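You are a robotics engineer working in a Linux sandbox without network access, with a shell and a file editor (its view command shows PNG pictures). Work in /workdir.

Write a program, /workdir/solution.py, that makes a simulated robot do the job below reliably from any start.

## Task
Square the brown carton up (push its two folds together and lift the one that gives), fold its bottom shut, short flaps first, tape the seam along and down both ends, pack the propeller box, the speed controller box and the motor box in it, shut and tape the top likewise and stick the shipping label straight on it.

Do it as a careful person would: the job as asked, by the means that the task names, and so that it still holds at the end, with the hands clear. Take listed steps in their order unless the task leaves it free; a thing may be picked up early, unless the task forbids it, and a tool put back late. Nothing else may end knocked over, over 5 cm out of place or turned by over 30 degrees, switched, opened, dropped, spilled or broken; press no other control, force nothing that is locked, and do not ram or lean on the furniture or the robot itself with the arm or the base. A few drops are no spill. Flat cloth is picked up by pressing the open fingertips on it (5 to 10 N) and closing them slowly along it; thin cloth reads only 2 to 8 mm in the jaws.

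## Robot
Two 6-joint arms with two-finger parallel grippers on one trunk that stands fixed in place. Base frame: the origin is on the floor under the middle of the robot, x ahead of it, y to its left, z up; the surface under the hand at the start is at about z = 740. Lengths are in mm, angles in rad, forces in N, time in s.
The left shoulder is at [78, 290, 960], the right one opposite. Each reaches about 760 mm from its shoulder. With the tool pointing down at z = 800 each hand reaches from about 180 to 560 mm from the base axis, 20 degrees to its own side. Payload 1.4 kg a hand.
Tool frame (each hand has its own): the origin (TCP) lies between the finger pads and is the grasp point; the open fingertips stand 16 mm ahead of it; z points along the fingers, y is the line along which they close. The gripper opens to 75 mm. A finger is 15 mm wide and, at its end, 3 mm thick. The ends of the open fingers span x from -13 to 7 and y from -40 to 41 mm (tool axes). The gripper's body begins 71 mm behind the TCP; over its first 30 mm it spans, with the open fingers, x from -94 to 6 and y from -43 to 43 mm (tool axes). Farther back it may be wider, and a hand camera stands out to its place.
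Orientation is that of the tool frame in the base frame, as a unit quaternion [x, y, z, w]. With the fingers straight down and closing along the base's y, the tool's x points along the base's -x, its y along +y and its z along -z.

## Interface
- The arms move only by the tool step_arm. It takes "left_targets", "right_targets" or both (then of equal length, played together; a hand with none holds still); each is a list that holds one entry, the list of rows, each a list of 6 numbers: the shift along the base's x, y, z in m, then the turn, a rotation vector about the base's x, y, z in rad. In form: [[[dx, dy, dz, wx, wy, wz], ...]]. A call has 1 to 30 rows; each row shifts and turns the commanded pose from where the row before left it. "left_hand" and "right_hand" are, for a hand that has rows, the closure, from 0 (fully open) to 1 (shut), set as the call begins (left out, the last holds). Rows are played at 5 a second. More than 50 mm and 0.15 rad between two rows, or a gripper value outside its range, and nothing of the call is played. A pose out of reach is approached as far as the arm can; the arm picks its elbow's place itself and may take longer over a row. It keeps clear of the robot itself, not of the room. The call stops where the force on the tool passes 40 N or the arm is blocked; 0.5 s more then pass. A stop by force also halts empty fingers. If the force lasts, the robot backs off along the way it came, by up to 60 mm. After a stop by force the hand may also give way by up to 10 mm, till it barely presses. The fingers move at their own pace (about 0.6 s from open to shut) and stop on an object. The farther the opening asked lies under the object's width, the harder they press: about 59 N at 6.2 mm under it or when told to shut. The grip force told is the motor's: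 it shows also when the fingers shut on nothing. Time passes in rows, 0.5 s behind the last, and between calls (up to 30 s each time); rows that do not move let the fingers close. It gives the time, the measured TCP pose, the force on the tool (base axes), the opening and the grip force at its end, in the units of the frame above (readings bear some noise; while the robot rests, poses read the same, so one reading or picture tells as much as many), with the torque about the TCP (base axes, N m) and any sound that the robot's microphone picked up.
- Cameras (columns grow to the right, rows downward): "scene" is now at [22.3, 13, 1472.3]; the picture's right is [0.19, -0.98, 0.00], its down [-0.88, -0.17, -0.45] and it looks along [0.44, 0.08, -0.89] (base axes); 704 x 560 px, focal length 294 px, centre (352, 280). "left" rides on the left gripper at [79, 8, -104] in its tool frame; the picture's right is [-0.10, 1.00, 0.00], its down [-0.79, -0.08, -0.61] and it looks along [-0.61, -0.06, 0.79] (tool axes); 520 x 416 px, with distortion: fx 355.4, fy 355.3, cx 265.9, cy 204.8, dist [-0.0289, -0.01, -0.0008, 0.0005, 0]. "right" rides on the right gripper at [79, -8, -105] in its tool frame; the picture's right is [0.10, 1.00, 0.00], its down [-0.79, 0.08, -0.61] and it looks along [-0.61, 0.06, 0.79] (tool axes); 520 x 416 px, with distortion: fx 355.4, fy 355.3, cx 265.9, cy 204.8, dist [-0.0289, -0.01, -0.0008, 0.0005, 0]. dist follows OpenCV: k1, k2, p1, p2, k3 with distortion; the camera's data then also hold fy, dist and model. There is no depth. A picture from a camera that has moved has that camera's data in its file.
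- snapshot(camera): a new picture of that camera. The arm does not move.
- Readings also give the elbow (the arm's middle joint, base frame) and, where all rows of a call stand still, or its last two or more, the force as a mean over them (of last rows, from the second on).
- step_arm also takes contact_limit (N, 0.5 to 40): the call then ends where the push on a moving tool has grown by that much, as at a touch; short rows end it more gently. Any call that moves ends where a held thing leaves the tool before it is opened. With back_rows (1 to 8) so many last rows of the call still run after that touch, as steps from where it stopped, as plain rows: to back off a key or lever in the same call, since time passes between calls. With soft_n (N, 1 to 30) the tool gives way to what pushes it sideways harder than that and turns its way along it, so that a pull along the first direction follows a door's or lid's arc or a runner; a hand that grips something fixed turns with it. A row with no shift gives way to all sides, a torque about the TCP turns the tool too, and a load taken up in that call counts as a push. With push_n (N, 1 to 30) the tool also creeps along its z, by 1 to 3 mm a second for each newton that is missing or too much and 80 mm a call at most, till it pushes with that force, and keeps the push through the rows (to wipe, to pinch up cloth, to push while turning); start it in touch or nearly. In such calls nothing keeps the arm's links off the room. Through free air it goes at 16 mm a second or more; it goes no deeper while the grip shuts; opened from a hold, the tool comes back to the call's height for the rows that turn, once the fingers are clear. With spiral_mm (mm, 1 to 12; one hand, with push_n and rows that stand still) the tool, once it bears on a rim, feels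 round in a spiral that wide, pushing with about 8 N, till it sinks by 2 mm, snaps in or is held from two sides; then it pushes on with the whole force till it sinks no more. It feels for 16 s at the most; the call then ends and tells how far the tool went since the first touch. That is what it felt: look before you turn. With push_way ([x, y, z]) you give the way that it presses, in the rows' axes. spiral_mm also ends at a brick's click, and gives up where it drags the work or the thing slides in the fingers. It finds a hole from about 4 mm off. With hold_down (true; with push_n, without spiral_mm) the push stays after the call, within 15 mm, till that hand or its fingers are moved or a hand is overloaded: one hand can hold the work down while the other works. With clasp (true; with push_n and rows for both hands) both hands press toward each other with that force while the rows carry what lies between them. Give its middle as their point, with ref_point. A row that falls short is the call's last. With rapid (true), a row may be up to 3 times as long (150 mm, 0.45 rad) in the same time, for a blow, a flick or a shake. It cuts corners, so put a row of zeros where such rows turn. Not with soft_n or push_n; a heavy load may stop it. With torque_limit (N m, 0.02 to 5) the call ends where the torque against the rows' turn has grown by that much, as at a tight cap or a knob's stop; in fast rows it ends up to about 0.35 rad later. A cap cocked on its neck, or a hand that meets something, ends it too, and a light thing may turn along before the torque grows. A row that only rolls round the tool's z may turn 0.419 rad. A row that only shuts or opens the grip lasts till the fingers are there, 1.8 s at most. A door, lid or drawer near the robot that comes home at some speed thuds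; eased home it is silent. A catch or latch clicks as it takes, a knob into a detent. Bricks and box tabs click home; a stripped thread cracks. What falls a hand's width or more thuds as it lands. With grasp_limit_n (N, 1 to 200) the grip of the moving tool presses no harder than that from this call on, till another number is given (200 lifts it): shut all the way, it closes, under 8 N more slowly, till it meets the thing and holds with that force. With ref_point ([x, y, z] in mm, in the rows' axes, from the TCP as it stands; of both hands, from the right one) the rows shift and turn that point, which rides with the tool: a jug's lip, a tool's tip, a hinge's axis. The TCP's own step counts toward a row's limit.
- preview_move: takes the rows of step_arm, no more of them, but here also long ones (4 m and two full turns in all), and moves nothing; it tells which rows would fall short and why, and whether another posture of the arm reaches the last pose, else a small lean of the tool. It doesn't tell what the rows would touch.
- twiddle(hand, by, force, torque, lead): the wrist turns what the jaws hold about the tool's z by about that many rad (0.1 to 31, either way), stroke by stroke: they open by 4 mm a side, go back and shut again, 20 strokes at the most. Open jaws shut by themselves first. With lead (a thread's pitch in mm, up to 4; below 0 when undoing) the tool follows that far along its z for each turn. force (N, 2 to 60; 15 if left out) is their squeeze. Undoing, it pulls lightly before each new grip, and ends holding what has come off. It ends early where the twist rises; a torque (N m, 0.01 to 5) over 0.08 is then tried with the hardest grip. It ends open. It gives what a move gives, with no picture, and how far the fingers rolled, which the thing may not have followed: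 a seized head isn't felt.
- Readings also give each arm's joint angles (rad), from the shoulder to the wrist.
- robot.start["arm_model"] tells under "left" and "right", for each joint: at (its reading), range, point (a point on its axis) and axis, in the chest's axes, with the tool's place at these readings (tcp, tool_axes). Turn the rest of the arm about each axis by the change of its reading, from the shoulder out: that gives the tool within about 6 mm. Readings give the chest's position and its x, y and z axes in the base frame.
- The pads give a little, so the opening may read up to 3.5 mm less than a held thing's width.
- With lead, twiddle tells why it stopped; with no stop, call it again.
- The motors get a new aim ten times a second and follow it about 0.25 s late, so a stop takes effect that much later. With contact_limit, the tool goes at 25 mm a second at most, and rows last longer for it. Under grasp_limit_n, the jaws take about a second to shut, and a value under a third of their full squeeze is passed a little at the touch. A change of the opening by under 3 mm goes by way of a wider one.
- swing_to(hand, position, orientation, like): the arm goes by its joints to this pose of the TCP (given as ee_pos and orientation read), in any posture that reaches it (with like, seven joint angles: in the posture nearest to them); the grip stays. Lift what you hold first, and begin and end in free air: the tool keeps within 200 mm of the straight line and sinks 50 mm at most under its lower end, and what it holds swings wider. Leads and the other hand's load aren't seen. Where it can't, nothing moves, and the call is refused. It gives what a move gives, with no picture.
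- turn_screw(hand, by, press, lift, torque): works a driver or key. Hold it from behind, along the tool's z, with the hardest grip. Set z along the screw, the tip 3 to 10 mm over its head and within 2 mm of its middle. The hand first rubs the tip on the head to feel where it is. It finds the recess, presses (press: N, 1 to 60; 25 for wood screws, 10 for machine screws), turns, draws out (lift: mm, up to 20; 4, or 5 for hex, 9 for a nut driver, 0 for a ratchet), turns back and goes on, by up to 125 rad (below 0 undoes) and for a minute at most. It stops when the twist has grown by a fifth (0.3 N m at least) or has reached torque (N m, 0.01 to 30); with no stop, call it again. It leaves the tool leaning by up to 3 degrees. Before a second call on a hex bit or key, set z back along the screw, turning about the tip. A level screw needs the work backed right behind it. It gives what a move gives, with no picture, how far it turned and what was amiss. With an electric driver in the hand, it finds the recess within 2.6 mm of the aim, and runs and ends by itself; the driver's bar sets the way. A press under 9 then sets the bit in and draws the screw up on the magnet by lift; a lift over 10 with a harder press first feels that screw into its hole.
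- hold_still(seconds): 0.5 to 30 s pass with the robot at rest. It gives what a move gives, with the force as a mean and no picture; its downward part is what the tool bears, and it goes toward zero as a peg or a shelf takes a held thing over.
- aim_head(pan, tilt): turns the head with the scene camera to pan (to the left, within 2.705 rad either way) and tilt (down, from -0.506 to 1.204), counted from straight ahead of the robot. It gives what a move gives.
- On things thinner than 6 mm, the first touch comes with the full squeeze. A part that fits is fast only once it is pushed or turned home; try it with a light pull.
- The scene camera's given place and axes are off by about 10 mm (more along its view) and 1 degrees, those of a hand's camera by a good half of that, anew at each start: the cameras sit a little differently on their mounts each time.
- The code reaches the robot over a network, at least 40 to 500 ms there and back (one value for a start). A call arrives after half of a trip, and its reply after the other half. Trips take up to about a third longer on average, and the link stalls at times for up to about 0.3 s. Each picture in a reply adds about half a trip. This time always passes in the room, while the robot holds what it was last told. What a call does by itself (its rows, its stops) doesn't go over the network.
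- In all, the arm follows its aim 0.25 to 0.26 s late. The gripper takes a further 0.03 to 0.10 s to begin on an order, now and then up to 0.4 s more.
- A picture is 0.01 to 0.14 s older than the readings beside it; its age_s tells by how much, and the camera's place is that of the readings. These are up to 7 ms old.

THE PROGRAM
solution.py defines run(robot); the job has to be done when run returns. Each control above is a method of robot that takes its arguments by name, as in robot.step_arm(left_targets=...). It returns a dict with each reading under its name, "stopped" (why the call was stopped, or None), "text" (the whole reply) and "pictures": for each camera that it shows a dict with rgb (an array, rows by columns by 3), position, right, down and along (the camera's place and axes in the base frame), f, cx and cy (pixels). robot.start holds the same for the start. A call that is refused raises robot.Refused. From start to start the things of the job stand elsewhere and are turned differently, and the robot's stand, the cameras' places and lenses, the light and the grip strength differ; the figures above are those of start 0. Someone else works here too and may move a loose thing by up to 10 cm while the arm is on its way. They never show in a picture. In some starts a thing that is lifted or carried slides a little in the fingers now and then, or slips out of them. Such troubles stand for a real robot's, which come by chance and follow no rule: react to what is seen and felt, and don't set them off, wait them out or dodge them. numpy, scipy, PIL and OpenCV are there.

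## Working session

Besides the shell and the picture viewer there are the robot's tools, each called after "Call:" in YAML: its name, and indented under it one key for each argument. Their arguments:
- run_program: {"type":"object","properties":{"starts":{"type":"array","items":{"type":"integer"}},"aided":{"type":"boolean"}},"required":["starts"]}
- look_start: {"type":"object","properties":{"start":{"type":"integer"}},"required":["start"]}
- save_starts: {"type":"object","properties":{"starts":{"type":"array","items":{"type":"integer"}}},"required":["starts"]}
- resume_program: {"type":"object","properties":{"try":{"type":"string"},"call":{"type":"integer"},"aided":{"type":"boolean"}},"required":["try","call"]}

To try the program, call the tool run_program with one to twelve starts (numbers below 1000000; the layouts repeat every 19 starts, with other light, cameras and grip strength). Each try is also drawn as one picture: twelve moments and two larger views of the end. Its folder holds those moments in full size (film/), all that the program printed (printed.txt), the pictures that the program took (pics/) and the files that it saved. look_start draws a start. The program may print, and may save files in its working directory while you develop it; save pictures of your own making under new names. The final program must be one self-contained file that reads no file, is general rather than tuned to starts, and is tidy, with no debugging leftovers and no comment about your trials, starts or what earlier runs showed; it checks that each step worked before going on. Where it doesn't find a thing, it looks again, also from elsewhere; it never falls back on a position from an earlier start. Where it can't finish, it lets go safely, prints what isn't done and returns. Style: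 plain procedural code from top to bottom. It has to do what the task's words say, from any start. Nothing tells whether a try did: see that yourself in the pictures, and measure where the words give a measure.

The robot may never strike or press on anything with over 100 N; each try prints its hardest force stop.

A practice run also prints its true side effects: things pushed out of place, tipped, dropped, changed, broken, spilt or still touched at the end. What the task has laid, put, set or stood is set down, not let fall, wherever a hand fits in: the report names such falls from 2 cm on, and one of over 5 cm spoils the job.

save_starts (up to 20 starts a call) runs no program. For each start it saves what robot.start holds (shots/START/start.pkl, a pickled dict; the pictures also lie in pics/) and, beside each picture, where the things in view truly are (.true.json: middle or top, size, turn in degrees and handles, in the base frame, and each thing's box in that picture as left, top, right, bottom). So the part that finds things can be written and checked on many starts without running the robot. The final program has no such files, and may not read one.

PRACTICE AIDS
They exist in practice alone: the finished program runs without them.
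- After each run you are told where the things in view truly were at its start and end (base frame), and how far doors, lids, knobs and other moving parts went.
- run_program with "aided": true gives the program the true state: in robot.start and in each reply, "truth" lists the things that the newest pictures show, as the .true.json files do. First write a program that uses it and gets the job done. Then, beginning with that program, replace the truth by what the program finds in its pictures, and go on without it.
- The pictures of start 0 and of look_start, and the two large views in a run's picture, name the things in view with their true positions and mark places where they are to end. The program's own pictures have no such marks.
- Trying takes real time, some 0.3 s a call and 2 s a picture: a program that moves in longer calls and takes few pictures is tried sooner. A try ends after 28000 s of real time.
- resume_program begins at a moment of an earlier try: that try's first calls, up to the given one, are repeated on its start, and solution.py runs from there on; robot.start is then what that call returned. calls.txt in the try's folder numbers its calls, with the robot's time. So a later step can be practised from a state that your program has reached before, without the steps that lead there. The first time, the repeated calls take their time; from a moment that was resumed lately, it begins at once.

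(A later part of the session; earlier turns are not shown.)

```bash
cd /workdir; cat src/e_vision.py src/f_finding.py
```

```text
# ------------------------------------------------------------------ seeing

# The ranges of hue, saturation and brightness; the table's brightness is 1.
COLOURS = {'card': ((25, 45), (.2, .85), (.08, 2)), 'tape': ((22, 38), (.54, 1), (.15, 2)),
           'red': ((-14, 11), (.33, 1), (.15, 2)), 'orange': ((11, 26), (.28, 1), (.2, 2)),
           'green': ((120, 170), (.22, 1), (.12, 2)), 'blue': ((198, 235), (.28, 1), (.27, 2)),
           'slate': ((180, 260), (.06, .36), (.08, .6)), 'dark': ((-60, 300), (0, .4), (0, .4)),
           'light': ((-60, 300), (0, .16), (.45, 3)), 'drawn': ((20, 48), (.11, .85), (.08, 2))}
HEAD_ERRORS = np.r_[8, 8, 12, [DEG] * 3]


def place_view(view, errors):
    """Give a view its camera's true position and axes, from the errors of its arm or head."""
    if view.camera == 'scene':
        view.p, view.R = view.read_p + errors[:3], view.read_R @ rotmat(errors[3:])
    else:
        p, R = true_pose(view.camera, view.q, view.load, errors)
        mount_p, mount_R = world.arms[view.camera].mount
        view.p, view.R = p + R @ (mount_p + errors[12:15]), R @ rotmat(errors[15:18]) @ mount_R
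    return view


def project(view, points):
    local = (points - view.p) @ view.R
    xy = local[..., :2] / np.maximum(local[..., 2:], 20)
    k1, k2, p1, p2 = view.dist
    r2 = np.minimum((xy ** 2).sum(-1, keepdims=True), 2)
    near = np.clip(xy, -1.5, 1.5)
    skew = 2 * near * (near @ [[p2], [p1]]) + r2 * [p2, p1]
    return (xy * (1 + k1 * r2 + k2 * r2 ** 2) + skew) * view.f + view.centre


def on_plane(view, pixel, z):
    """Where the ray through a pixel meets a height, lens distortion aside."""
    ray = view.R @ np.r_[(pixel - view.centre) / view.f, 1]
    return view.p + ray * (z - view.p[2]) / min(ray[2], -0.05)


def paint(mask, corners, value=1):
    hull = cv2.convexHull((16 * corners).astype(np.int32))
    cv2.fillConvexPoly(mask, hull, value, shift=4)


def silhouette(view, solids):
    mask = np.zeros(view.rgb.shape[:2], np.uint8)
    for solid in solids:
        paint(mask, project(view, solid))
    return mask > 0


def prepare(view):
    """Balance a view's colours on the grey table and mark what the robot hides."""
    pixels = view.rgb[::4, ::4].reshape(-1, 3).astype(float)
    grey = pixels[np.ptp(pixels, axis=1) <= 0.2 * pixels.max(1)]
    white = np.median(grey[grey.sum(1) >= np.percentile(grey.sum(1), 65)], 0)
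    view.image = (view.rgb / white).astype(np.float32)
    view.hsv = cv2.cvtColor(cv2.GaussianBlur(view.image, (0, 0), 0.6), cv2.COLOR_RGB2HSV)
    view.hsv[..., 0] = (view.hsv[..., 0] + 60) % 360 - 60
    hidden = silhouette(view, FIXTURES[:1] + 8 * AHEAD if view.camera == 'scene' else []).astype(np.uint8)
    for hand, spheres in view.arms.items():
        for sphere in spheres[:17] if hand == view.camera else spheres:
            if (sphere[:3] - view.p) @ view.R[:, 2] > sphere[3] + 25:
                across = np.linalg.svd((sphere[:3] - view.p)[None])[2][1:]
                paint(hidden, project(view, sphere[:3] + disc(ZERO, sphere[3], [0])[:, :2] @ across))
    view.hidden = hidden > 0
    return view


def take(camera):
    picture = world.robot.snapshot(camera=camera)['pictures'][camera]
    view = SimpleNamespace(
        camera=camera, rgb=picture['rgb'], read_p=np.array(picture['position'], float),
        read_R=np.array([picture[key] for key in ('right', 'down', 'along')], float).T,
        f=np.array([picture['f'], picture.get('fy', picture['f'])]),
        centre=np.array([picture['cx'], picture['cy']]), dist=picture.get('dist', np.zeros(4))[:4],
        arms={hand: spheres_now(hand) for hand in HANDS})
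    if camera == 'scene':
        return prepare(place_view(view, world.head_errors))
    arm = world.arms[camera]
    R = view.read_R @ arm.mount[1].T
    view.q = inverse_chain(camera, view.read_p - R @ arm.mount[0], R)[0] - BACKLASH * arm.drift
    view.load = joint_load(camera, view.q, arm.goal)
    return prepare(place_view(view, arm.errors))


def shows(view, colour):
    low, high = np.array(COLOURS[colour]).T
    return ((view.hsv >= low) & (view.hsv <= high)).all(-1)


def evidence(view, colour, alike=(), covers=()):
    """For each pixel 1 where it has the colour, -1 where it has not, and 0 where there is doubt."""
    found = shows(view, colour)
    doubt = np.where(found, silhouette(view, alike),
                     view.hidden | shows(view, 'dark') | silhouette(view, covers))
    if colour == 'slate':
        doubt |= view.hidden
    return np.where(doubt, 0, np.where(found, 1, -1)).astype(np.float32)


def blobs(view, marks, z, count=3):
    """The middles of the largest patches of evidence, as places at a height."""
    mask = cv2.morphologyEx((marks > 0).astype(np.uint8), cv2.MORPH_OPEN, np.ones((2, 2)))
    _, _, stats, middles = cv2.connectedComponentsWithStats(mask)
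    order = 1 + np.argsort(-stats[1:, 4])
    places = [(on_plane(view, middles[i], z), on_plane(view, middles[i], TABLE + 60))
              for i in order if stats[i, 4] > 20]
    return [p[:2] for p, low in places if 150 < low[0] < 950 and -950 < low[1] < 520][:count]


def scorer(view, marks, around, reach, size=220):
    """A function that sums the evidence under solids, less their holes, near some points."""
    uv = project(view, (around.reshape(-1, 1, 3) + reach * (2 * CUBE - 1) * [1, 1, 0]).reshape(-1, 3))
    low, high = np.maximum(uv.min(0), 0), np.minimum(uv.max(0), marks.shape[::-1])
    scale = size / max(*(high - low), 10)
    patch = cv2.warpAffine(cv2.GaussianBlur(marks, (0, 0), 0.8), scale * np.c_[np.eye(2), -low], (size, size))

    def score(solids, holes=()):
        mask = np.zeros((size, size), np.uint8)
        for value, parts in ((1, solids), (0, holes)):
            for part in parts:
                paint(mask, (project(view, part) - low) * scale, value)
        return float(cv2.mean(patch, mask)[0] * cv2.countNonZero(mask)) / scale ** 2
    return score


def climb(score, x, steps, halvings=5):
    """The nearest peak of a score, by a pattern search."""
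    x, steps = np.array(x, float), np.diag(np.array(steps, float))
    best = score(x)
    for _ in range(halvings):
        for _ in range(12):
            before = best
            for step in np.vstack([steps, -steps]):
                value = score(x + step)
                if value > best:
                    best, x = value, x + step
            if best == before:
                break
        steps /= 2
    return x, best


def outline(view, solids, spacing):
    """Points along the silhouette of boxes: their box, its corners' weights and outward normals."""
    index, weights, normals = [], [], []
    corners = project(view, solids)
    for i, uv in enumerate(corners):
        hull = cv2.convexHull(uv.astype(np.float32), returnPoints=False)[:, 0]
        for a, b in zip(hull, np.roll(hull, 1)):
            run = uv[b] - uv[a]
            count = int(min(norm(run), 700) / spacing)
            t = (np.arange(count)[:, None] + 0.5) / max(count, 1)
            index += [i] * count
            weights += list((1 - t) * np.eye(8)[a] + t * np.eye(8)[b])
            normals += [unit(run[::-1] * [-1, 1])] * count
    index, weights, normals = np.array(index, int), np.reshape(weights, (-1, 8)), np.reshape(normals, (-1, 2))
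    uv = project(view, (weights[:, None] @ solids[index])[:, 0])
    covered = silhouette(view, solids)
    keep = ((uv > 6) & (uv < np.array(covered.shape[::-1]) - 7)).all(1)
    for distance in (2, 3.5, 6):
        x, y = np.round((uv + distance * normals) * keep[:, None]).astype(int).T
        keep &= ~covered[y, x] & ~view.hidden[y, x]
    return index[keep], weights[keep], normals[keep], uv[keep]


def card_edges(view, solids, reach):
    """Where the card really meets a light background along the outline of the boxes."""
    index, weights, normals, uv = outline(view, solids, 4 if view.camera == 'scene' else 8)
    t = np.arange(-reach - 4, reach + 4.1, 0.5)
    at = (np.vstack([uv, [0, 0]])[:, None] + t[:, None] * np.vstack([normals, [0, 0]])[:, None]).astype(np.float32)
    layers = np.dstack([view.image[..., 2], shows(view, 'card'), shows(view, 'light')]).astype(np.float32)
    blue, card, light = np.moveaxis(cv2.blur(cv2.remap(layers, at, None, cv2.INTER_LINEAR), (3, 1))[:-1], -1, 0)
    rise = blue[:, 9:-7] - blue[:, 7:-9]
    fits = (np.maximum(card[:, :-16], card[:, 3:-13]) > 0.6) & (light[:, 14:-2] > 0.6)
    score = rise * fits * (1 - 0.5 * np.abs(t[8:-8]) / reach)
    row, k = np.arange(len(uv)), 1 + score[:, 1:-1].argmax(1)
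    a, b, c = (rise[row, k + d] for d in (-1, 0, 1))
    offset = t[8 + k] + 0.5 * np.clip(0.5 * (a - c) / np.minimum(a - 2 * b + c, -1e-6), -1, 1)
    good = score[row, k] > 0.05
    return SimpleNamespace(view=view, index=index[good], weights=weights[good], normals=normals[good],
                           uv=(uv + offset[:, None] * normals)[good], sought=len(uv))


def edge_misses(edges, solids):
    """By how many pixels the boxes' outline misses each edge point."""
    points = (edges.weights[:, None] @ solids[edges.index])[:, 0]
    return ((project(edges.view, points) - edges.uv) * edges.normals).sum(1)


def softened(misses, scale=0.7):
    """Residuals in which gross misses count for little."""
    return np.sign(misses) * scale * np.sqrt(np.log1p((misses / scale) ** 2))


def viewpoints(hand, target, distances, room):
    """Many free poses from which the hand's camera has a target in view, and their joints."""
    random = np.random.default_rng(0)
    count = 1500
    R = (Rz(random.uniform(-180, 180, count)) @ Ry(-75 * random.uniform(0, 1, count))
         @ Rz(random.uniform(-180, 180, count)) @ DOWN)
    sight = R @ unit(np.array([-0.42, 0, 0.9]))
    p = target - sight * random.uniform(*distances, (count, 1)) - R @ world.arms[hand].mount[0]
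    q, margin = inverse_chain(hand, p, R)
    good = np.flatnonzero((margin > 0.2) & (sight[:, 2] < -0.55))
    spheres = arm_spheres(hand, q[good], 75)
    good = good[(clearance(spheres, np.concatenate([obstacles(), TABLE_TOP])) > room)
                & (sphere_gap(spheres, spheres_now(OTHER[hand])) > 60)]
    return [Goal(p[i], R[i], jaws=75.0) for i in good], q[good]


def spread_views(hand, target, count):
    """Poses that view a target with the arm in postures as unlike as can be, in a short tour."""
    for farthest in (400, 470, 540):
        goals, q = viewpoints(hand, target, (290, farthest), 45)
        if len(goals) > 2 * count:
            break
    if len(goals) <= count:
        return goals
    q = q * [1.5, 1.5, 1.5, 1, 1, 0.5]
    chosen = [norm(q - q.mean(0), axis=1).argmin()]
    while len(chosen) < count:
        chosen.append(norm(q[:, None] - q[chosen], axis=2).min(1).argmax())
    tour = [chosen.pop(0)]
    while chosen:
        tour.append(chosen.pop(np.abs(q[chosen] - q[tour[-1]])[:, 3:].sum(1).argmin()))
    return [goals[i] for i in tour]


def open_tips(view, errors):
    """Where the ends of the open fingers should lie in their own camera's picture."""
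    p, R = true_pose(view.camera, view.q, view.load, errors)
    return project(view, p + grid([3.45], (39.65, -39.65), [16]) @ R.T)


def seen_tips(views):
    """Where those ends do lie: they stay dark in all of a hand's pictures."""
    bright = np.percentile([view.image.max(2) for view in views], 75, axis=0).astype(np.float32)
    tips = []
    for middle in open_tips(views[0], world.arms[views[0].camera].errors):
        dark = cv2.resize(cv2.getRectSubPix(bright, (121, 161), tuple(middle)), None, fx=4, fy=4) < 0.5
        labels = cv2.connectedComponents(dark.astype(np.uint8))[1]
        y, x = np.nonzero(labels == np.bincount(labels[-1], dark[-1]).argmax())
        top = y < y.min() + 20
        tips.append(middle + (np.array([x[top].mean(), y[top].mean()]) + 0.5) / 4 - [60.5, 80.5])
    return np.array(tips)


def fit_errors(views):
    """The errors of both arms and of the head with which all views show one and the same carton."""
    shape = carton_slabs(world.carton._replace(place=ZERO))
    spread = np.r_[ARM_ERRORS, ARM_ERRORS, HEAD_ERRORS, 100, 100, 100]

    def assume(x):
        errors = dict(zip((*HANDS, 'scene', 'carton'), np.split(x * spread, (24, 48, 54))))
        for view in views:
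            place_view(view, errors[view.camera])
        return errors, at_place(shape, world.carton.place + errors['carton'])

    def residuals(x):
        errors, solids = assume(x)
        misses = np.concatenate([edge_misses(found, solids) for found in edges])
        tips_off = np.ravel([open_tips(own[hand][0], errors[hand]) - tips[hand] for hand in HANDS])
        return np.r_[x, 0.4 * softened(misses, reach / 2), 1.2 * softened(tips_off, 2 * reach)]

    own = {hand: [view for view in views if view.camera == hand] for hand in HANDS}
    tips = {hand: seen_tips(own[hand]) for hand in HANDS}
    edges, x = [], np.zeros(57)
    for view in views:
        score = scorer(view, evidence(view, 'card'), assume(x)[1], 100)
        shift = climb(lambda d: score(at_place(shape, world.carton.place + d[:3]) + d[3] * UP),
                      np.zeros(4), (16, 16, 4, 8))[0]
        edges.append(card_edges(view, at_place(shape, world.carton.place + shift[:3]) + shift[3] * UP, 10))
    for reach in (8, 4, 2):
        x = least_squares(residuals, x, max_nfev=8).x
        errors, solids = assume(x)
        edges = [card_edges(view, solids, reach + 1) for view in views]
    return errors, [np.abs(edge_misses(found, solids)) for found in edges]


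# ------------------------------------------------------------------ finding the things

def looks_of(name):
    """A thing's colour, its parts of that colour, its white parts, and how it may be turned."""
    if name in BOXES:
        length, width, height = BOXES[name]
        xs, ys, top = (-length / 2, length / 2), (-width / 2, width / 2), TABLE + height
        parts = [block(xs, (-0.1 * width, ys[1]), [top]), block(xs, ys, (top - height / 4, top))]
        parts += [block([x], ys, (TABLE, top)) for x in xs]
        stripe = block(xs, (-0.43 * width, -0.1 * width), [top])
        return BOX_COLOURS[name], parts, [stripe], range(-180, 180, 15)
    if name == 'tape gun':
        hub = disc((39, 9), 36, [GUN_HEIGHT + 24])
        handle = block((-152, -22), (-26.5, -6.5), (GUN_HEIGHT - 14, GUN_HEIGHT + 15))
        return 'red', [hub, handle], [], range(-180, 180, 12)
    if name == 'label feeder':
        return 'slate', [FEEDER], [LABEL], range(-75, 76, 15)
    return 'drawn', DRAWINGS, [], range(-40, 41, 8)


def brown_things(without):
    """The things of the carton's colour, as boxes."""
    solids = list(carton_slabs(world.carton)) if world.carton and without != 'carton' else []
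    for name, parts in (('tape gun', GUN_SOLIDS[1:] + GUN_HEIGHT * UP), ('leaflet', np.array(DRAWINGS))):
        if name in world.places and name != without:
            solids += list(at_place(parts, world.places[name]))
    return solids


def without_print(view, layer):
    size = 5 if view.camera == 'scene' else 9
    return cv2.morphologyEx(layer, cv2.MORPH_CLOSE, np.ones((size, size)))


def whiteness(view):
    """Evidence for white paper, which is brighter than the table around it."""
    level = (np.clip(view.image.max(2), 0, 2) * 127).astype(np.uint8)
    around = cv2.medianBlur(level, 61 if view.camera == 'scene' else 181) / 127
    white = without_print(view, view.image.min(2)) > 1.08 * around
    return np.where(view.hidden, 0, np.where(white, 1, -1)).astype(np.float32)


def find(view, name, near=None):
    """Where a thing is in a view, or None if it is not seen well enough."""
    colour, parts, whites, yaws = looks_of(name)
    marks = evidence(view, colour, brown_things(name) if colour == 'drawn' else (),
                     carton_slabs(world.carton) if world.carton else ())
    if name in BOXES:
        marks = without_print(view, marks)
    white = whiteness(view) if whites else 0 * marks

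    def laid(place):
        return [at_place(part, place) for part in parts], [at_place(part, place) for part in whites]

    def fit(starts, reach, steps):
        around = np.vstack([at_place(np.vstack(parts), place) for place in starts])
        coloured, blank = scorer(view, marks, around, reach), scorer(view, white, around, reach)

        def score(place):
            solids, holes = laid(place)
            return coloured(solids, holes) + (0.5 * blank(holes) if whites else 0)
        return [climb(score, start, steps, 4) for start in sorted(starts, key=score)[-4:]]

    anchors = [part.mean(0) for part in parts]
    fits = [] if near is None else fit([near], 60, (12, 12, 6))
    for patches in zip(*[blobs(view, marks, anchor[2], 4 if name == 'leaflet' else 2) for anchor in anchors]):
        fits += fit([np.r_[middle - (Rz(yaw) @ anchor)[:2], yaw]
                     for middle, anchor in zip(patches, anchors) for yaw in yaws], 30, (6, 6, 6))
    if not fits:
        return None
    place, score = fit([max(fits, key=lambda found: found[1])[0]], 12, (2, 2, 1))[0]
    solids, holes = laid(place)
    size = scorer(view, np.ones_like(marks), np.vstack(solids), 12)
    area = size(solids, holes) + 0.25 * size(holes)
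    world.quality = score / max(area, 1)
    return np.r_[place[:2], wrap(place[2])] if score > max(0.35 * area, 30) else None


def shift_carton(view, marks, belief):
    """The carton moved, with its shape as believed, to where it best fits a view; and its score."""
    shape = carton_slabs(belief._replace(place=ZERO))
    starts = [belief.place]
    for middle in blobs(view, marks, shape[..., 2].mean(), 1):
        starts += [np.r_[middle, belief.place[2] + turn] for turn in range(-45, 46, 15)]
    patch = scorer(view, marks, np.vstack([at_place(shape, start) for start in starts]), 60, 300)

    def score(place):
        return patch(at_place(shape, place)) - 0.1 * norm(place - belief.place)
    fits = [climb(score, start, (12, 12, 6), 4) for start in (belief.place, max(starts, key=score))]
    place, best = max(fits, key=lambda found: found[1])
    return belief._replace(place=place), best


def find_carton(view, beliefs):
    """The carton's place and shape in a view, from the shapes that it may have; or None."""
    marks = evidence(view, 'card', brown_things('carton'))
    belief = max((shift_carton(view, marks, belief) for belief in beliefs), key=lambda found: found[1])[0]
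    spread = np.r_[30, 30, 15, 10 if belief.wall > 4 else 0.3, np.where(np.abs(belief.flaps - 45) < 38, 10, 2)]
    patch = scorer(view, marks, carton_slabs(belief), 40)

    def shaped(x):
        x = x * spread
        return Carton(belief.place + x[:3], belief.turns, belief.wall + x[3], belief.flaps + x[4:])

    x, score = climb(lambda x: patch(carton_slabs(shaped(x))) - 4 * x @ x, np.zeros(12),
                     [0.15] * 3 + [1] * 9, 3)
    for reach in (4, 2):
        edges = card_edges(view, carton_slabs(shaped(x)), reach)
        x = least_squares(lambda x: np.r_[x, 0.7 * softened(edge_misses(edges, carton_slabs(shaped(x))))],
                          x, max_nfev=8).x
    area = silhouette(view, carton_slabs(shaped(x))).sum()
    world.quality = score / max(area, 1), len(edges.uv), edges.sought
    return shaped(x) if score > 0.4 * area and len(edges.uv) > 15 else None
```

```bash
cd /workdir; cat dev/overlay.py dev/x2.py dev/b.sh dev/dry3.py dev/dall.sh dev/emap.py dev/off.py
```

```text
# ================================================================== DEV OVERLAY
import pickle, os, traceback, time as _time, copy, sys
np.set_printoptions(precision=1, suppress=True, linewidth=200)
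_out = open('out.txt', 'w')
def log(*a): _out.write(' '.join(map(str, a)) + '\n'); _out.flush()
dev = SimpleNamespace(n=0, truth={}, seen={}, log=[], views=0, dry=False)
class Recorder:
    def __init__(s, robot): s.robot = robot; s.start = robot.start; s.Refused = robot.Refused
    def __getattr__(s, name):
        def call(**kw):
            r = getattr(s.robot, name)(**kw); dev.n += 1
            if name == 'snapshot': dev.seen = {t['name']: t for t in r.get('truth', [])}; dev.truth.update(dev.seen)
            if r.get('heard'): log('      HEARD', r['heard'])
            for l in r.get('text', '').split('\n'):
                if 'out of reach' in l or 'leant' in l or l.startswith('stopped'): log('      !!', l.replace('out of reach, approached as far as the arm can', '')[:160])
            dev.log.append((dev.n, name, kw, {k: v for k, v in r.items() if k != 'pictures'}, {h: (a.sent.copy(), a.wanted.copy(), a.drift.copy(), a.trim.copy(), a.goal.cargo.name) for h, a in world.arms.items()}))
            return r
        return call
def plain(x):
    if isinstance(x, tuple) and hasattr(x, '_fields'): return {'_t': type(x).__name__, **{k: plain(v) for k, v in x._asdict().items()}}
    if isinstance(x, SimpleNamespace): return {'_t': 'SimpleNamespace', **{k: plain(v) for k, v in vars(x).items() if k not in ('robot',)}}
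    if isinstance(x, dict): return {k: plain(v) for k, v in x.items() if k not in ('pictures',)}
    if isinstance(x, list): return [plain(v) for v in x]
    return x
def unplain(x):
    if isinstance(x, list): return [unplain(v) for v in x]
    if isinstance(x, dict):
        d = {k: unplain(v) for k, v in x.items() if k != '_t'}
        return globals()[x['_t']](**d) if '_t' in x else d
    return x
_take = take
def take(camera):
    v = _take(camera); os.makedirs('views', exist_ok=True); dev.views += 1; v.n = dev.n
    if not dev.dry:
        d = {k: x for k, x in vars(v).items() if k in ('camera', 'read_p', 'read_R', 'f', 'centre', 'dist', 'arms', 'q', 'load', 'p', 'R', 'n')}
        pickle.dump({'view': d, 'png': cv2.imencode('.png', v.rgb)[1], 'truth': dev.seen, 'world': plain(world)}, open('views/%04d_%s.pkl' % (dev.n, camera), 'wb'))
    return v
def felt(h):
    a = world.arms[h]; q = readings(h); links = chain(h, q)
    t = STIFFNESS * (a.sent - q - a.trim - FRICTION[h] * a.drift) - outer_torques(links, a.goal._replace(force=ZERO))
    A = np.array([torques(links, links[0] + links[1] @ a.goal.point, e) for e in np.eye(3)]).T; w = 1 / np.array([.3, 1.2, 1.2, .2, .2, .2])
    return np.linalg.lstsq(A * w[:, None], t * w, rcond=None)[0]
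_play = play
def play(paths, goals, rest):
    try: _play(paths, goals, rest)
    finally:
        f = sys._getframe(1)
        while f.f_code.co_name in ('move', 'run', 'travel', 'grip', '<lambda>') and f.f_back: f = f.f_back
        for h in paths:
            g, m = goals[h], measured(h)
            log('%4d %4.0f %s' % (dev.n, world.reply['time'], f.f_code.co_name[:12]), h[0], g.p.round(0), 'e', m.p - g.p, rotvec(m.R @ g.R.T) / DEG, 'F', felt(h), 'w%.0f' % opening(h))
def dump(): pickle.dump(dev.log, open('log.pkl', 'wb'))
def true_place(name):
    t = dev.truth.get({'tape gun': 'red tape gun', 'leaflet': 'carton leaflet'}.get(name, name))
    if not t: return None
    p = np.array([*t['centre'][:2], t['yaw']], float)
    if name in ('label feeder', 'leaflet'): p[2] = wrap(p[2] + 90)
    if name == 'leaflet': p[:2] -= (Rz(p[2]) @ [96.5, 0, 0])[:2]
    return p
WALLS = ('front', 'right', 'back', 'left')
PARTS = [w + ' wall' for w in WALLS] + [w + ' ' + e + ' flap' for e in ('bottom', 'top') for w in WALLS]
def true_carton(truth, guess):
    idx, cs, wall, flaps, known = [], [], guess.wall, np.array(guess.flaps, float), np.zeros(8, bool)
    for i, n in enumerate(PARTS):
        t = truth.get('brown carton' + (' ' + n if i else ''))
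        if t:
            idx.append(i); cs.append(t['centre'])
            if i > 3: flaps[i - 4] = t['now']; known[i - 4] = True
            elif i: wall = 180 - t['now'] if i == 2 else t['now']
    if len(idx) < 2: return None, known, 0
    c = guess._replace(wall=wall, flaps=flaps); s = carton_slabs(c._replace(place=np.zeros(3))).mean(1)[idx]
    r = least_squares(lambda x: (at_place(s, x) - cs).ravel(), np.array(guess.place, float))
    return c._replace(place=r.x), known, np.abs(r.fun).max()


def fmt(c): return 'T%d %s wall %.0f flaps %s' % (c.turns, np.round(c.place, 1), c.wall, np.round(c.flaps).astype(int))
def print(*a): log('PRINT', *a)
_survey = survey
def survey():
    _survey(); log('%4d    SEEN' % dev.n, fmt(world.carton), 'q', np.array(world.quality))
    if dev.dry: return
    c, known, res = true_carton(dev.truth_carton, world.carton)
    if c: log('        TRUE', fmt(c), 'known', ''.join('01'[int(k)] for k in known), 'res %.1f' % res, 'err', world.carton.place - c.place)
_take2 = take
def take(camera):
    v = _take2(camera)
    if camera == 'scene': dev.truth_carton = dev.seen
    return v
_find = find
def find(view, name, near=None):
    p = _find(view, name, near); t = true_place(name) if {'tape gun': 'red tape gun', 'leaflet': 'carton leaflet'}.get(name, name) in dev.seen else None
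    if not dev.dry and (sys._getframe(1).f_code.co_name != 'survey' or p is None or (t is not None and has_moved(p, t, 90))):
        log('%4d    FIND' % dev.n, view.camera, name, p, 'q %.2f' % np.ravel(world.quality)[0], 'err', None if p is None or t is None else np.r_[(p - t)[:2], wrap(p[2] - t[2])])
    return p
def traced(name):
    f = globals()[name]
    def g(*a, **k):
        log('%4d  >> %s' % (dev.n, name), *[x.__name__ if callable(x) else x for x in a if isinstance(x, (str, int, float)) or callable(x) or (isinstance(x, np.ndarray) and x.shape == (3,))])
        r = f(*a, **k)
        if r is not None: log('      << %s' % name, r)
        return r
    globals()[name] = g
for _n in ('arrange', 'carry', 'pick', 'put', 'relocate', 'put_aside', 'withdraw', 'run_tape', 'shove'): traced(_n)
_job_ease = job_ease
def job_ease(job, places, start=None):
    e = _job_ease(job, places, start); log('      ease max %.2f at %s, n>0.7: %d of %d' % (e.max(), places[e.argmax()], (e > .7).sum(), len(e))); return e
def checkpoint(k):
    if dev.dry: return
    world.reply = world.robot.hold_still(seconds=0.5); os.makedirs('ckpt', exist_ok=True)
    pickle.dump({'world': plain(world), 'k': k, 'truth': dev.truth}, open('ckpt/%02d_%04d_%.1f.pkl' % (k, dev.n, world.reply['time']), 'wb'))
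    log('CHECKPOINT step %d call %d' % (k, dev.n))
def restore(path, robot):
    d = pickle.load(open(path, 'rb')); vars(world).update(vars(unplain(d['world']))); world.robot = robot; dev.truth = d['truth']; dev.n = int(os.path.basename(path).split('_')[1])
    log('RESUMED', path); return d['k']
def run(robot):
    import glob
    robot = Recorder(robot); world.arms = {}; first = 0
    try:
        if dev.dry: first = restore(dev.dry, robot)
        elif robot.start['time'] > 1:
            def miss(p): r = pickle.load(open(p, 'rb'))['world']['reply']; return sum(np.abs(np.array(r[h + '_joint angles']) - robot.start[h + '_joint angles']).sum() for h in HANDS) + abs(r['time'] - robot.start['time']) / 100
            paths = [p for p in glob.glob('/workdir/runs/*/ckpt/*.pkl') if abs(float(p[:-4].split('_')[-1]) - robot.start['time']) < 3]
            first = restore(min(sorted(paths)[::-1], key=miss), robot)
        else: dev.truth = {t['name']: t for t in robot.start.get('truth', [])}; start(robot)
        for k, (name, step) in list(enumerate(STEPS))[first:]:
            if k > first: checkpoint(k)
            if k >= STOP: break
            log('STEP', k, name, 'cpu %.0f' % _time.process_time())
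            if not attempt(name, step): log('GAVE UP', name); withdraw(); break
        else: withdraw(); log('ALL DONE')
    except Exception: log(traceback.format_exc())
    log('END time %.0f calls %d cpu %.0f' % (world.reply['time'], dev.n, _time.process_time()))
    if not dev.dry: dump()
#!/bin/bash
# b.sh STOP [extra.py] : dev build that stops before step STOP
echo "STOP = ${1:-99}" > /tmp/stop.py; /workdir/dev/build.sh /tmp/stop.py dev/x2.py $2
"""dry3.py layout [seed]: whole job with ideal arms and eyes; log /tmp/dry/N/out.txt, map /tmp/dry/N/map.png"""
import sys,pickle,os,glob,time,numpy as np
s0=int(sys.argv[1]); seed=int(sys.argv[2]) if len(sys.argv)>2 else 0; D='/tmp/dry/%d'%s0; os.makedirs(D,exist_ok=True); os.chdir(D); STOP=99
exec(compile(''.join(open(f).read() for f in sorted(glob.glob('/workdir/src/*.py'))+['/workdir/dev/overlay.py','/workdir/dev/x2.py','/workdir/dev/top.py']),'all','exec'))
open('all.py','w').write(''.join(open(f).read() for f in sorted(glob.glob('/workdir/src/*.py'))+['/workdir/dev/overlay.py','/workdir/dev/x2.py']))
dev.dry=True; st=pickle.load(open('/workdir/shots/%d/start.pkl'%s0,'rb')); rng=np.random.default_rng(seed); maps=[]
class Robot:
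    class Refused(Exception): pass
    def __init__(s): s.start=st; s.r=dict(st)
    def step_arm(s,**k):
        s.r['time']+=.2*max(len(k.get(h+'_targets',[[]])[0]) for h in HANDS)+1; dev.n+=1
        return dict(s.r,heard='rip, rip, rip, snap')
    def __getattr__(s,n): return lambda **k: dict(s.r)
start(Robot()); dev.width={}; dev.bad=[]
def readings(h): return world.arms[h].wanted
def opening(h): g=world.arms[h].goal; return max(g.jaws,g.cargo.width-1.5,dev.width.get(h,0))
_pick=pick
def pick(name,hand,grasp):
    dev.last=name; dev.width[hand]=holding(name,grasp).cargo.width-1.5; _pick(name,hand,grasp); dev.width={}
def take(camera): dev.views+=1; return SimpleNamespace(camera=camera)
def find(view,name,near=None): return near
def find_carton(view,beliefs):
    world.quality=0; c=beliefs[0]; maps.append(topmap(world.places,c,title=str(dev.n),k=.28))
    return c._replace(place=c.place+rng.normal(0,1,3)*[4,4,1.5]*(seed>0))
def make_sure_of_carton(): pass
def check_tape(): pass
def check_packed(*a): pass
def check_label(*a): pass
_p2=play
def play(paths,goals,rest):
    n=max(len(p) for p in paths.values()); S={h:arm_spheres(h,paths[h][np.minimum(np.arange(n),len(paths[h])-1),:6],max(goals[h].jaws,goals[h].cargo.width),goals[h].cargo) if h in paths else spheres_now(h)[None] for h in HANDS}
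    _p2(paths,goals,rest); out=[]
    for h in paths:
        for name,so in [(n,solids_of(n,p)) for n,p in world.places.items() if not (n=='label feeder' and sys._getframe(2).f_code.co_name=='shove')]+[('fix',FIXTURES)]:
            g=gaps(S[h][:,:-2],so).min()
            if g<6 and name!=getattr(dev,'last',0): out.append('%s-%s %.0f'%(h[0],name,g))
        for name,so in (('carton',carton_slabs(world.carton)),('table',TABLE_TOP)):
            g=gaps(S[h][:,4:-2],so).min()
            if g<0: log('         near',h[0],name,'%.0f'%g,np.unravel_index(gaps(S[h][:,4:-2],so).argmin(),S[h][:,4:-2].shape[:2])[1]+4)
    g=sphere_gap(S['left'],S['right']).min()
    if g<10: out.append('arms %.0f'%g)
    if out: log('         HIT',*out); dev.bad+=out
pl,cp=pickle.load(open('/workdir/dev/layouts.pkl','rb'))[s0]; world.places=dict(pl); world.carton=Carton(cp,FLAT,2.0,np.zeros(8)); world.homes={**pl,'carton':cp}
world.front=max(obstacles('leaflet')[len(FIXTURES):].reshape(-1,3)[:,0].min(),190)
if seed:
    for h in HANDS: world.arms[h].errors=rng.normal(0,1,24)*ARM_ERRORS
t=time.time(); res='OK'; maps.append(topmap(world.places,world.carton,title='start',k=.28))
for k,(name,step) in list(enumerate(STEPS))[1:]:
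    log('STEP',k,name)
    try: step()
    except Exception as e: log(traceback.format_exc()); res='FAIL %s: %r'%(name,e); pickle.dump(plain(world),open('world.pkl','wb')); break
_out.flush(); T=open('out.txt').read()
sys.stdout.write('%d %s cpu %.0f sim %.0f calls %d views %d carries %d picks %d %s\n'%(s0,res,time.time()-t,world.reply['time'],dev.n,dev.views,T.count('>> carry'),T.count('>> pick'),sorted(set(dev.bad))[:6]))
maps.append(topmap(world.places,world.carton,[spheres_now(h) for h in HANDS],title='end',k=.28)); maps+=[maps[0]*0]*(-len(maps)%5)
cv2.imwrite('map.png',np.vstack([np.hstack(maps[i:i+5]) for i in range(0,len(maps),5)])[...,::-1])
#!/bin/bash
# dall.sh seed layouts...
export OMP_NUM_THREADS=1 OPENBLAS_NUM_THREADS=1; seed=$1; shift; printf '%s\n' "$@" | xargs -P2 -I{} python3 /workdir/dev/dry3.py {} $seed 2>&1 | cut -c1-230
"""ease maps; exec after off.py"""
world.places={}; world.carton=None; world.maybe=[]; world.packed=[]; world.stowage=None
world.arms={h:SimpleNamespace(errors=np.zeros(24)) for h in HANDS}
def show(job,title,xs=(360,400,440,480),ys=range(30,-361,-30),yaws=(-20,0,20,30,40,50),solids=None):
    P=grid(xs,ys,yaws); so=obstacles() if solids is None else solids
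    e=np.min([np.max([ease(p,P,so) for p in part.values()],0) for part in job],0).reshape(len(xs),len(ys),len(yaws))
    print(title,' y:',ys[0],'..',ys[-1]); print('     '+''.join(('yaw%d'%w).ljust(len(ys)+2) for w in yaws))
    for i in range(len(xs))[::-1]: print(xs[i],' '+'  '.join(''.join('.' if v<0 else '%d'%min(9,v*5) for v in e[i,:,k]) for k in range(len(yaws))))
def C(turns,wall=90,flaps=np.zeros(8)): return Carton(ZERO,turns,wall,np.array(flaps,float))
def why(poses,place,solids=None):
    place=np.array(place,float); so=obstacles() if solids is None else solids
    for k,pose in enumerate(poses):
        o=[]; A=[]; B=[]
        for h in HANDS:
            if h in pose:
                g=placed(pose[h],place); q,m=solve(h,g); aims=q+outer_torques(chain(h,q),g)/STIFFNESS; S=arm_spheres(h,q,g.jaws,g.cargo); Sa=arm_spheres(h,aims,g.jaws); A.append(S); B.append(Sa)
                mm=np.minimum(q-LOWEST,HIGHEST-q); ma=np.minimum(aims-LOWEST,HIGHEST-aims); gs=gaps(S[:-3],so)
                o.append('%s m%.2f J%d %.2f aimJ%d %.2f gap %.0f(#%d) aimfix %.0f self %.0f'%(h[0],m,mm.argmin()+1,mm.min(),ma.argmin()+1,ma.min(),gs.min(),gs.argmin(),gaps(Sa[:-3],FIXTURES).min(),sphere_gap(Sa[:-20],Sa[-6:])-10))
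        if len(A)==2: o.append('arms %.0f %.0f'%(sphere_gap(*A),sphere_gap(*B)))
        print(k,' | '.join(o))
"""offline: exec src + overlay in this namespace, load dumped views"""
import glob, os, sys, pickle
os.makedirs('/tmp/off', exist_ok=True); os.chdir('/tmp/off')
exec(compile(''.join(open(f).read() for f in sorted(glob.glob('/workdir/src/*.py')) + ['/workdir/dev/overlay.py']), 'src', 'exec'))
def load(path, setworld=True):
    d = pickle.load(open(path, 'rb')); v = SimpleNamespace(**d['view']); v.rgb = cv2.imdecode(d['png'], 1); v.truth = d['truth']; v.path = path
    v.world = d['world']
    if setworld: vars(world).update(vars(unplain(d['world'])))
    if 'prepare' in globals(): prepare(v)
    return v
def views(run, cam=''): return sorted(glob.glob('/workdir/runs/%s/views/*%s.pkl' % (run, cam)))
def mont(ims, cols, path='/tmp/m.png', w=None):
    if w: ims = [cv2.resize(i, (w, int(w * i.shape[0] / i.shape[1])), interpolation=cv2.INTER_AREA if w < i.shape[1] else cv2.INTER_CUBIC) for i in ims]
    H, W = max(i.shape[0] for i in ims), max(i.shape[1] for i in ims); out = np.zeros((H * -(-len(ims) // cols), W * cols, 3), np.uint8)
    for k, i in enumerate(ims): out[k // cols * H:k // cols * H + i.shape[0], k % cols * W:k % cols * W + i.shape[1]] = i
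    cv2.imwrite(path, out[..., ::-1])
S8 = (1, 2, 4, 6, 9, 12, 14, 18)
def calibrated(s):
    """views of run 042 with their calibrated cameras, moved into the true frame"""
    E = pickle.load(open('/workdir/dev/cal042.pkl', 'rb'))[s]; vs = [load(p) for p in views('042_start%d' % s)]
    L = {e[0]: e for e in pickle.load(open('/workdir/runs/042_start%d/log.pkl' % s, 'rb'))}; dev.truth = {}
    c = np.r_[E['true'][:2], 0]; R = Rz(-E['carton'][2])
    for v in vs:
        if v.camera != 'scene': v.q = v.q - BACKLASH * L[v.n][4][v.camera][2]
        place_view(v, E[v.camera]); v.p = c + R @ (v.p - c - E['carton'] * [1, 1, 0]); v.R = R @ v.R; dev.truth.update(v.truth)
    return vs
def ortho(v, place, z, half, k=3, R=None):
    g = np.stack(np.meshgrid(np.arange(-half[0] * k, half[0] * k), -np.arange(-half[1] * k, half[1] * k)), -1) / k
    P = np.dstack([g, 0 * g[..., 0]]); P = at_place((P if R is None else P @ R.T) + np.array(z if np.ndim(z) else [0, 0, z]), place)
    return cv2.remap(v.rgb, project(v, P).astype(np.float32), None, cv2.INTER_CUBIC)
def ticks(im, k, step=10):
    im = im.copy(); h, w = im.shape[:2]
    for t in range(-300, 301, step):
        c = (255, 255, 0) if t % 50 == 0 else (0, 255, 255); l = 14 if t % 50 == 0 else 7
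        for y in (0, h // 2 - l // 2, h - l): cv2.line(im, (int(w // 2 + t * k), y), (int(w // 2 + t * k), y + l), c)
        for x in (0, w // 2 - l // 2, w - l): cv2.line(im, (x, int(h // 2 + t * k)), (x + l, int(h // 2 + t * k)), c)
    return im
```

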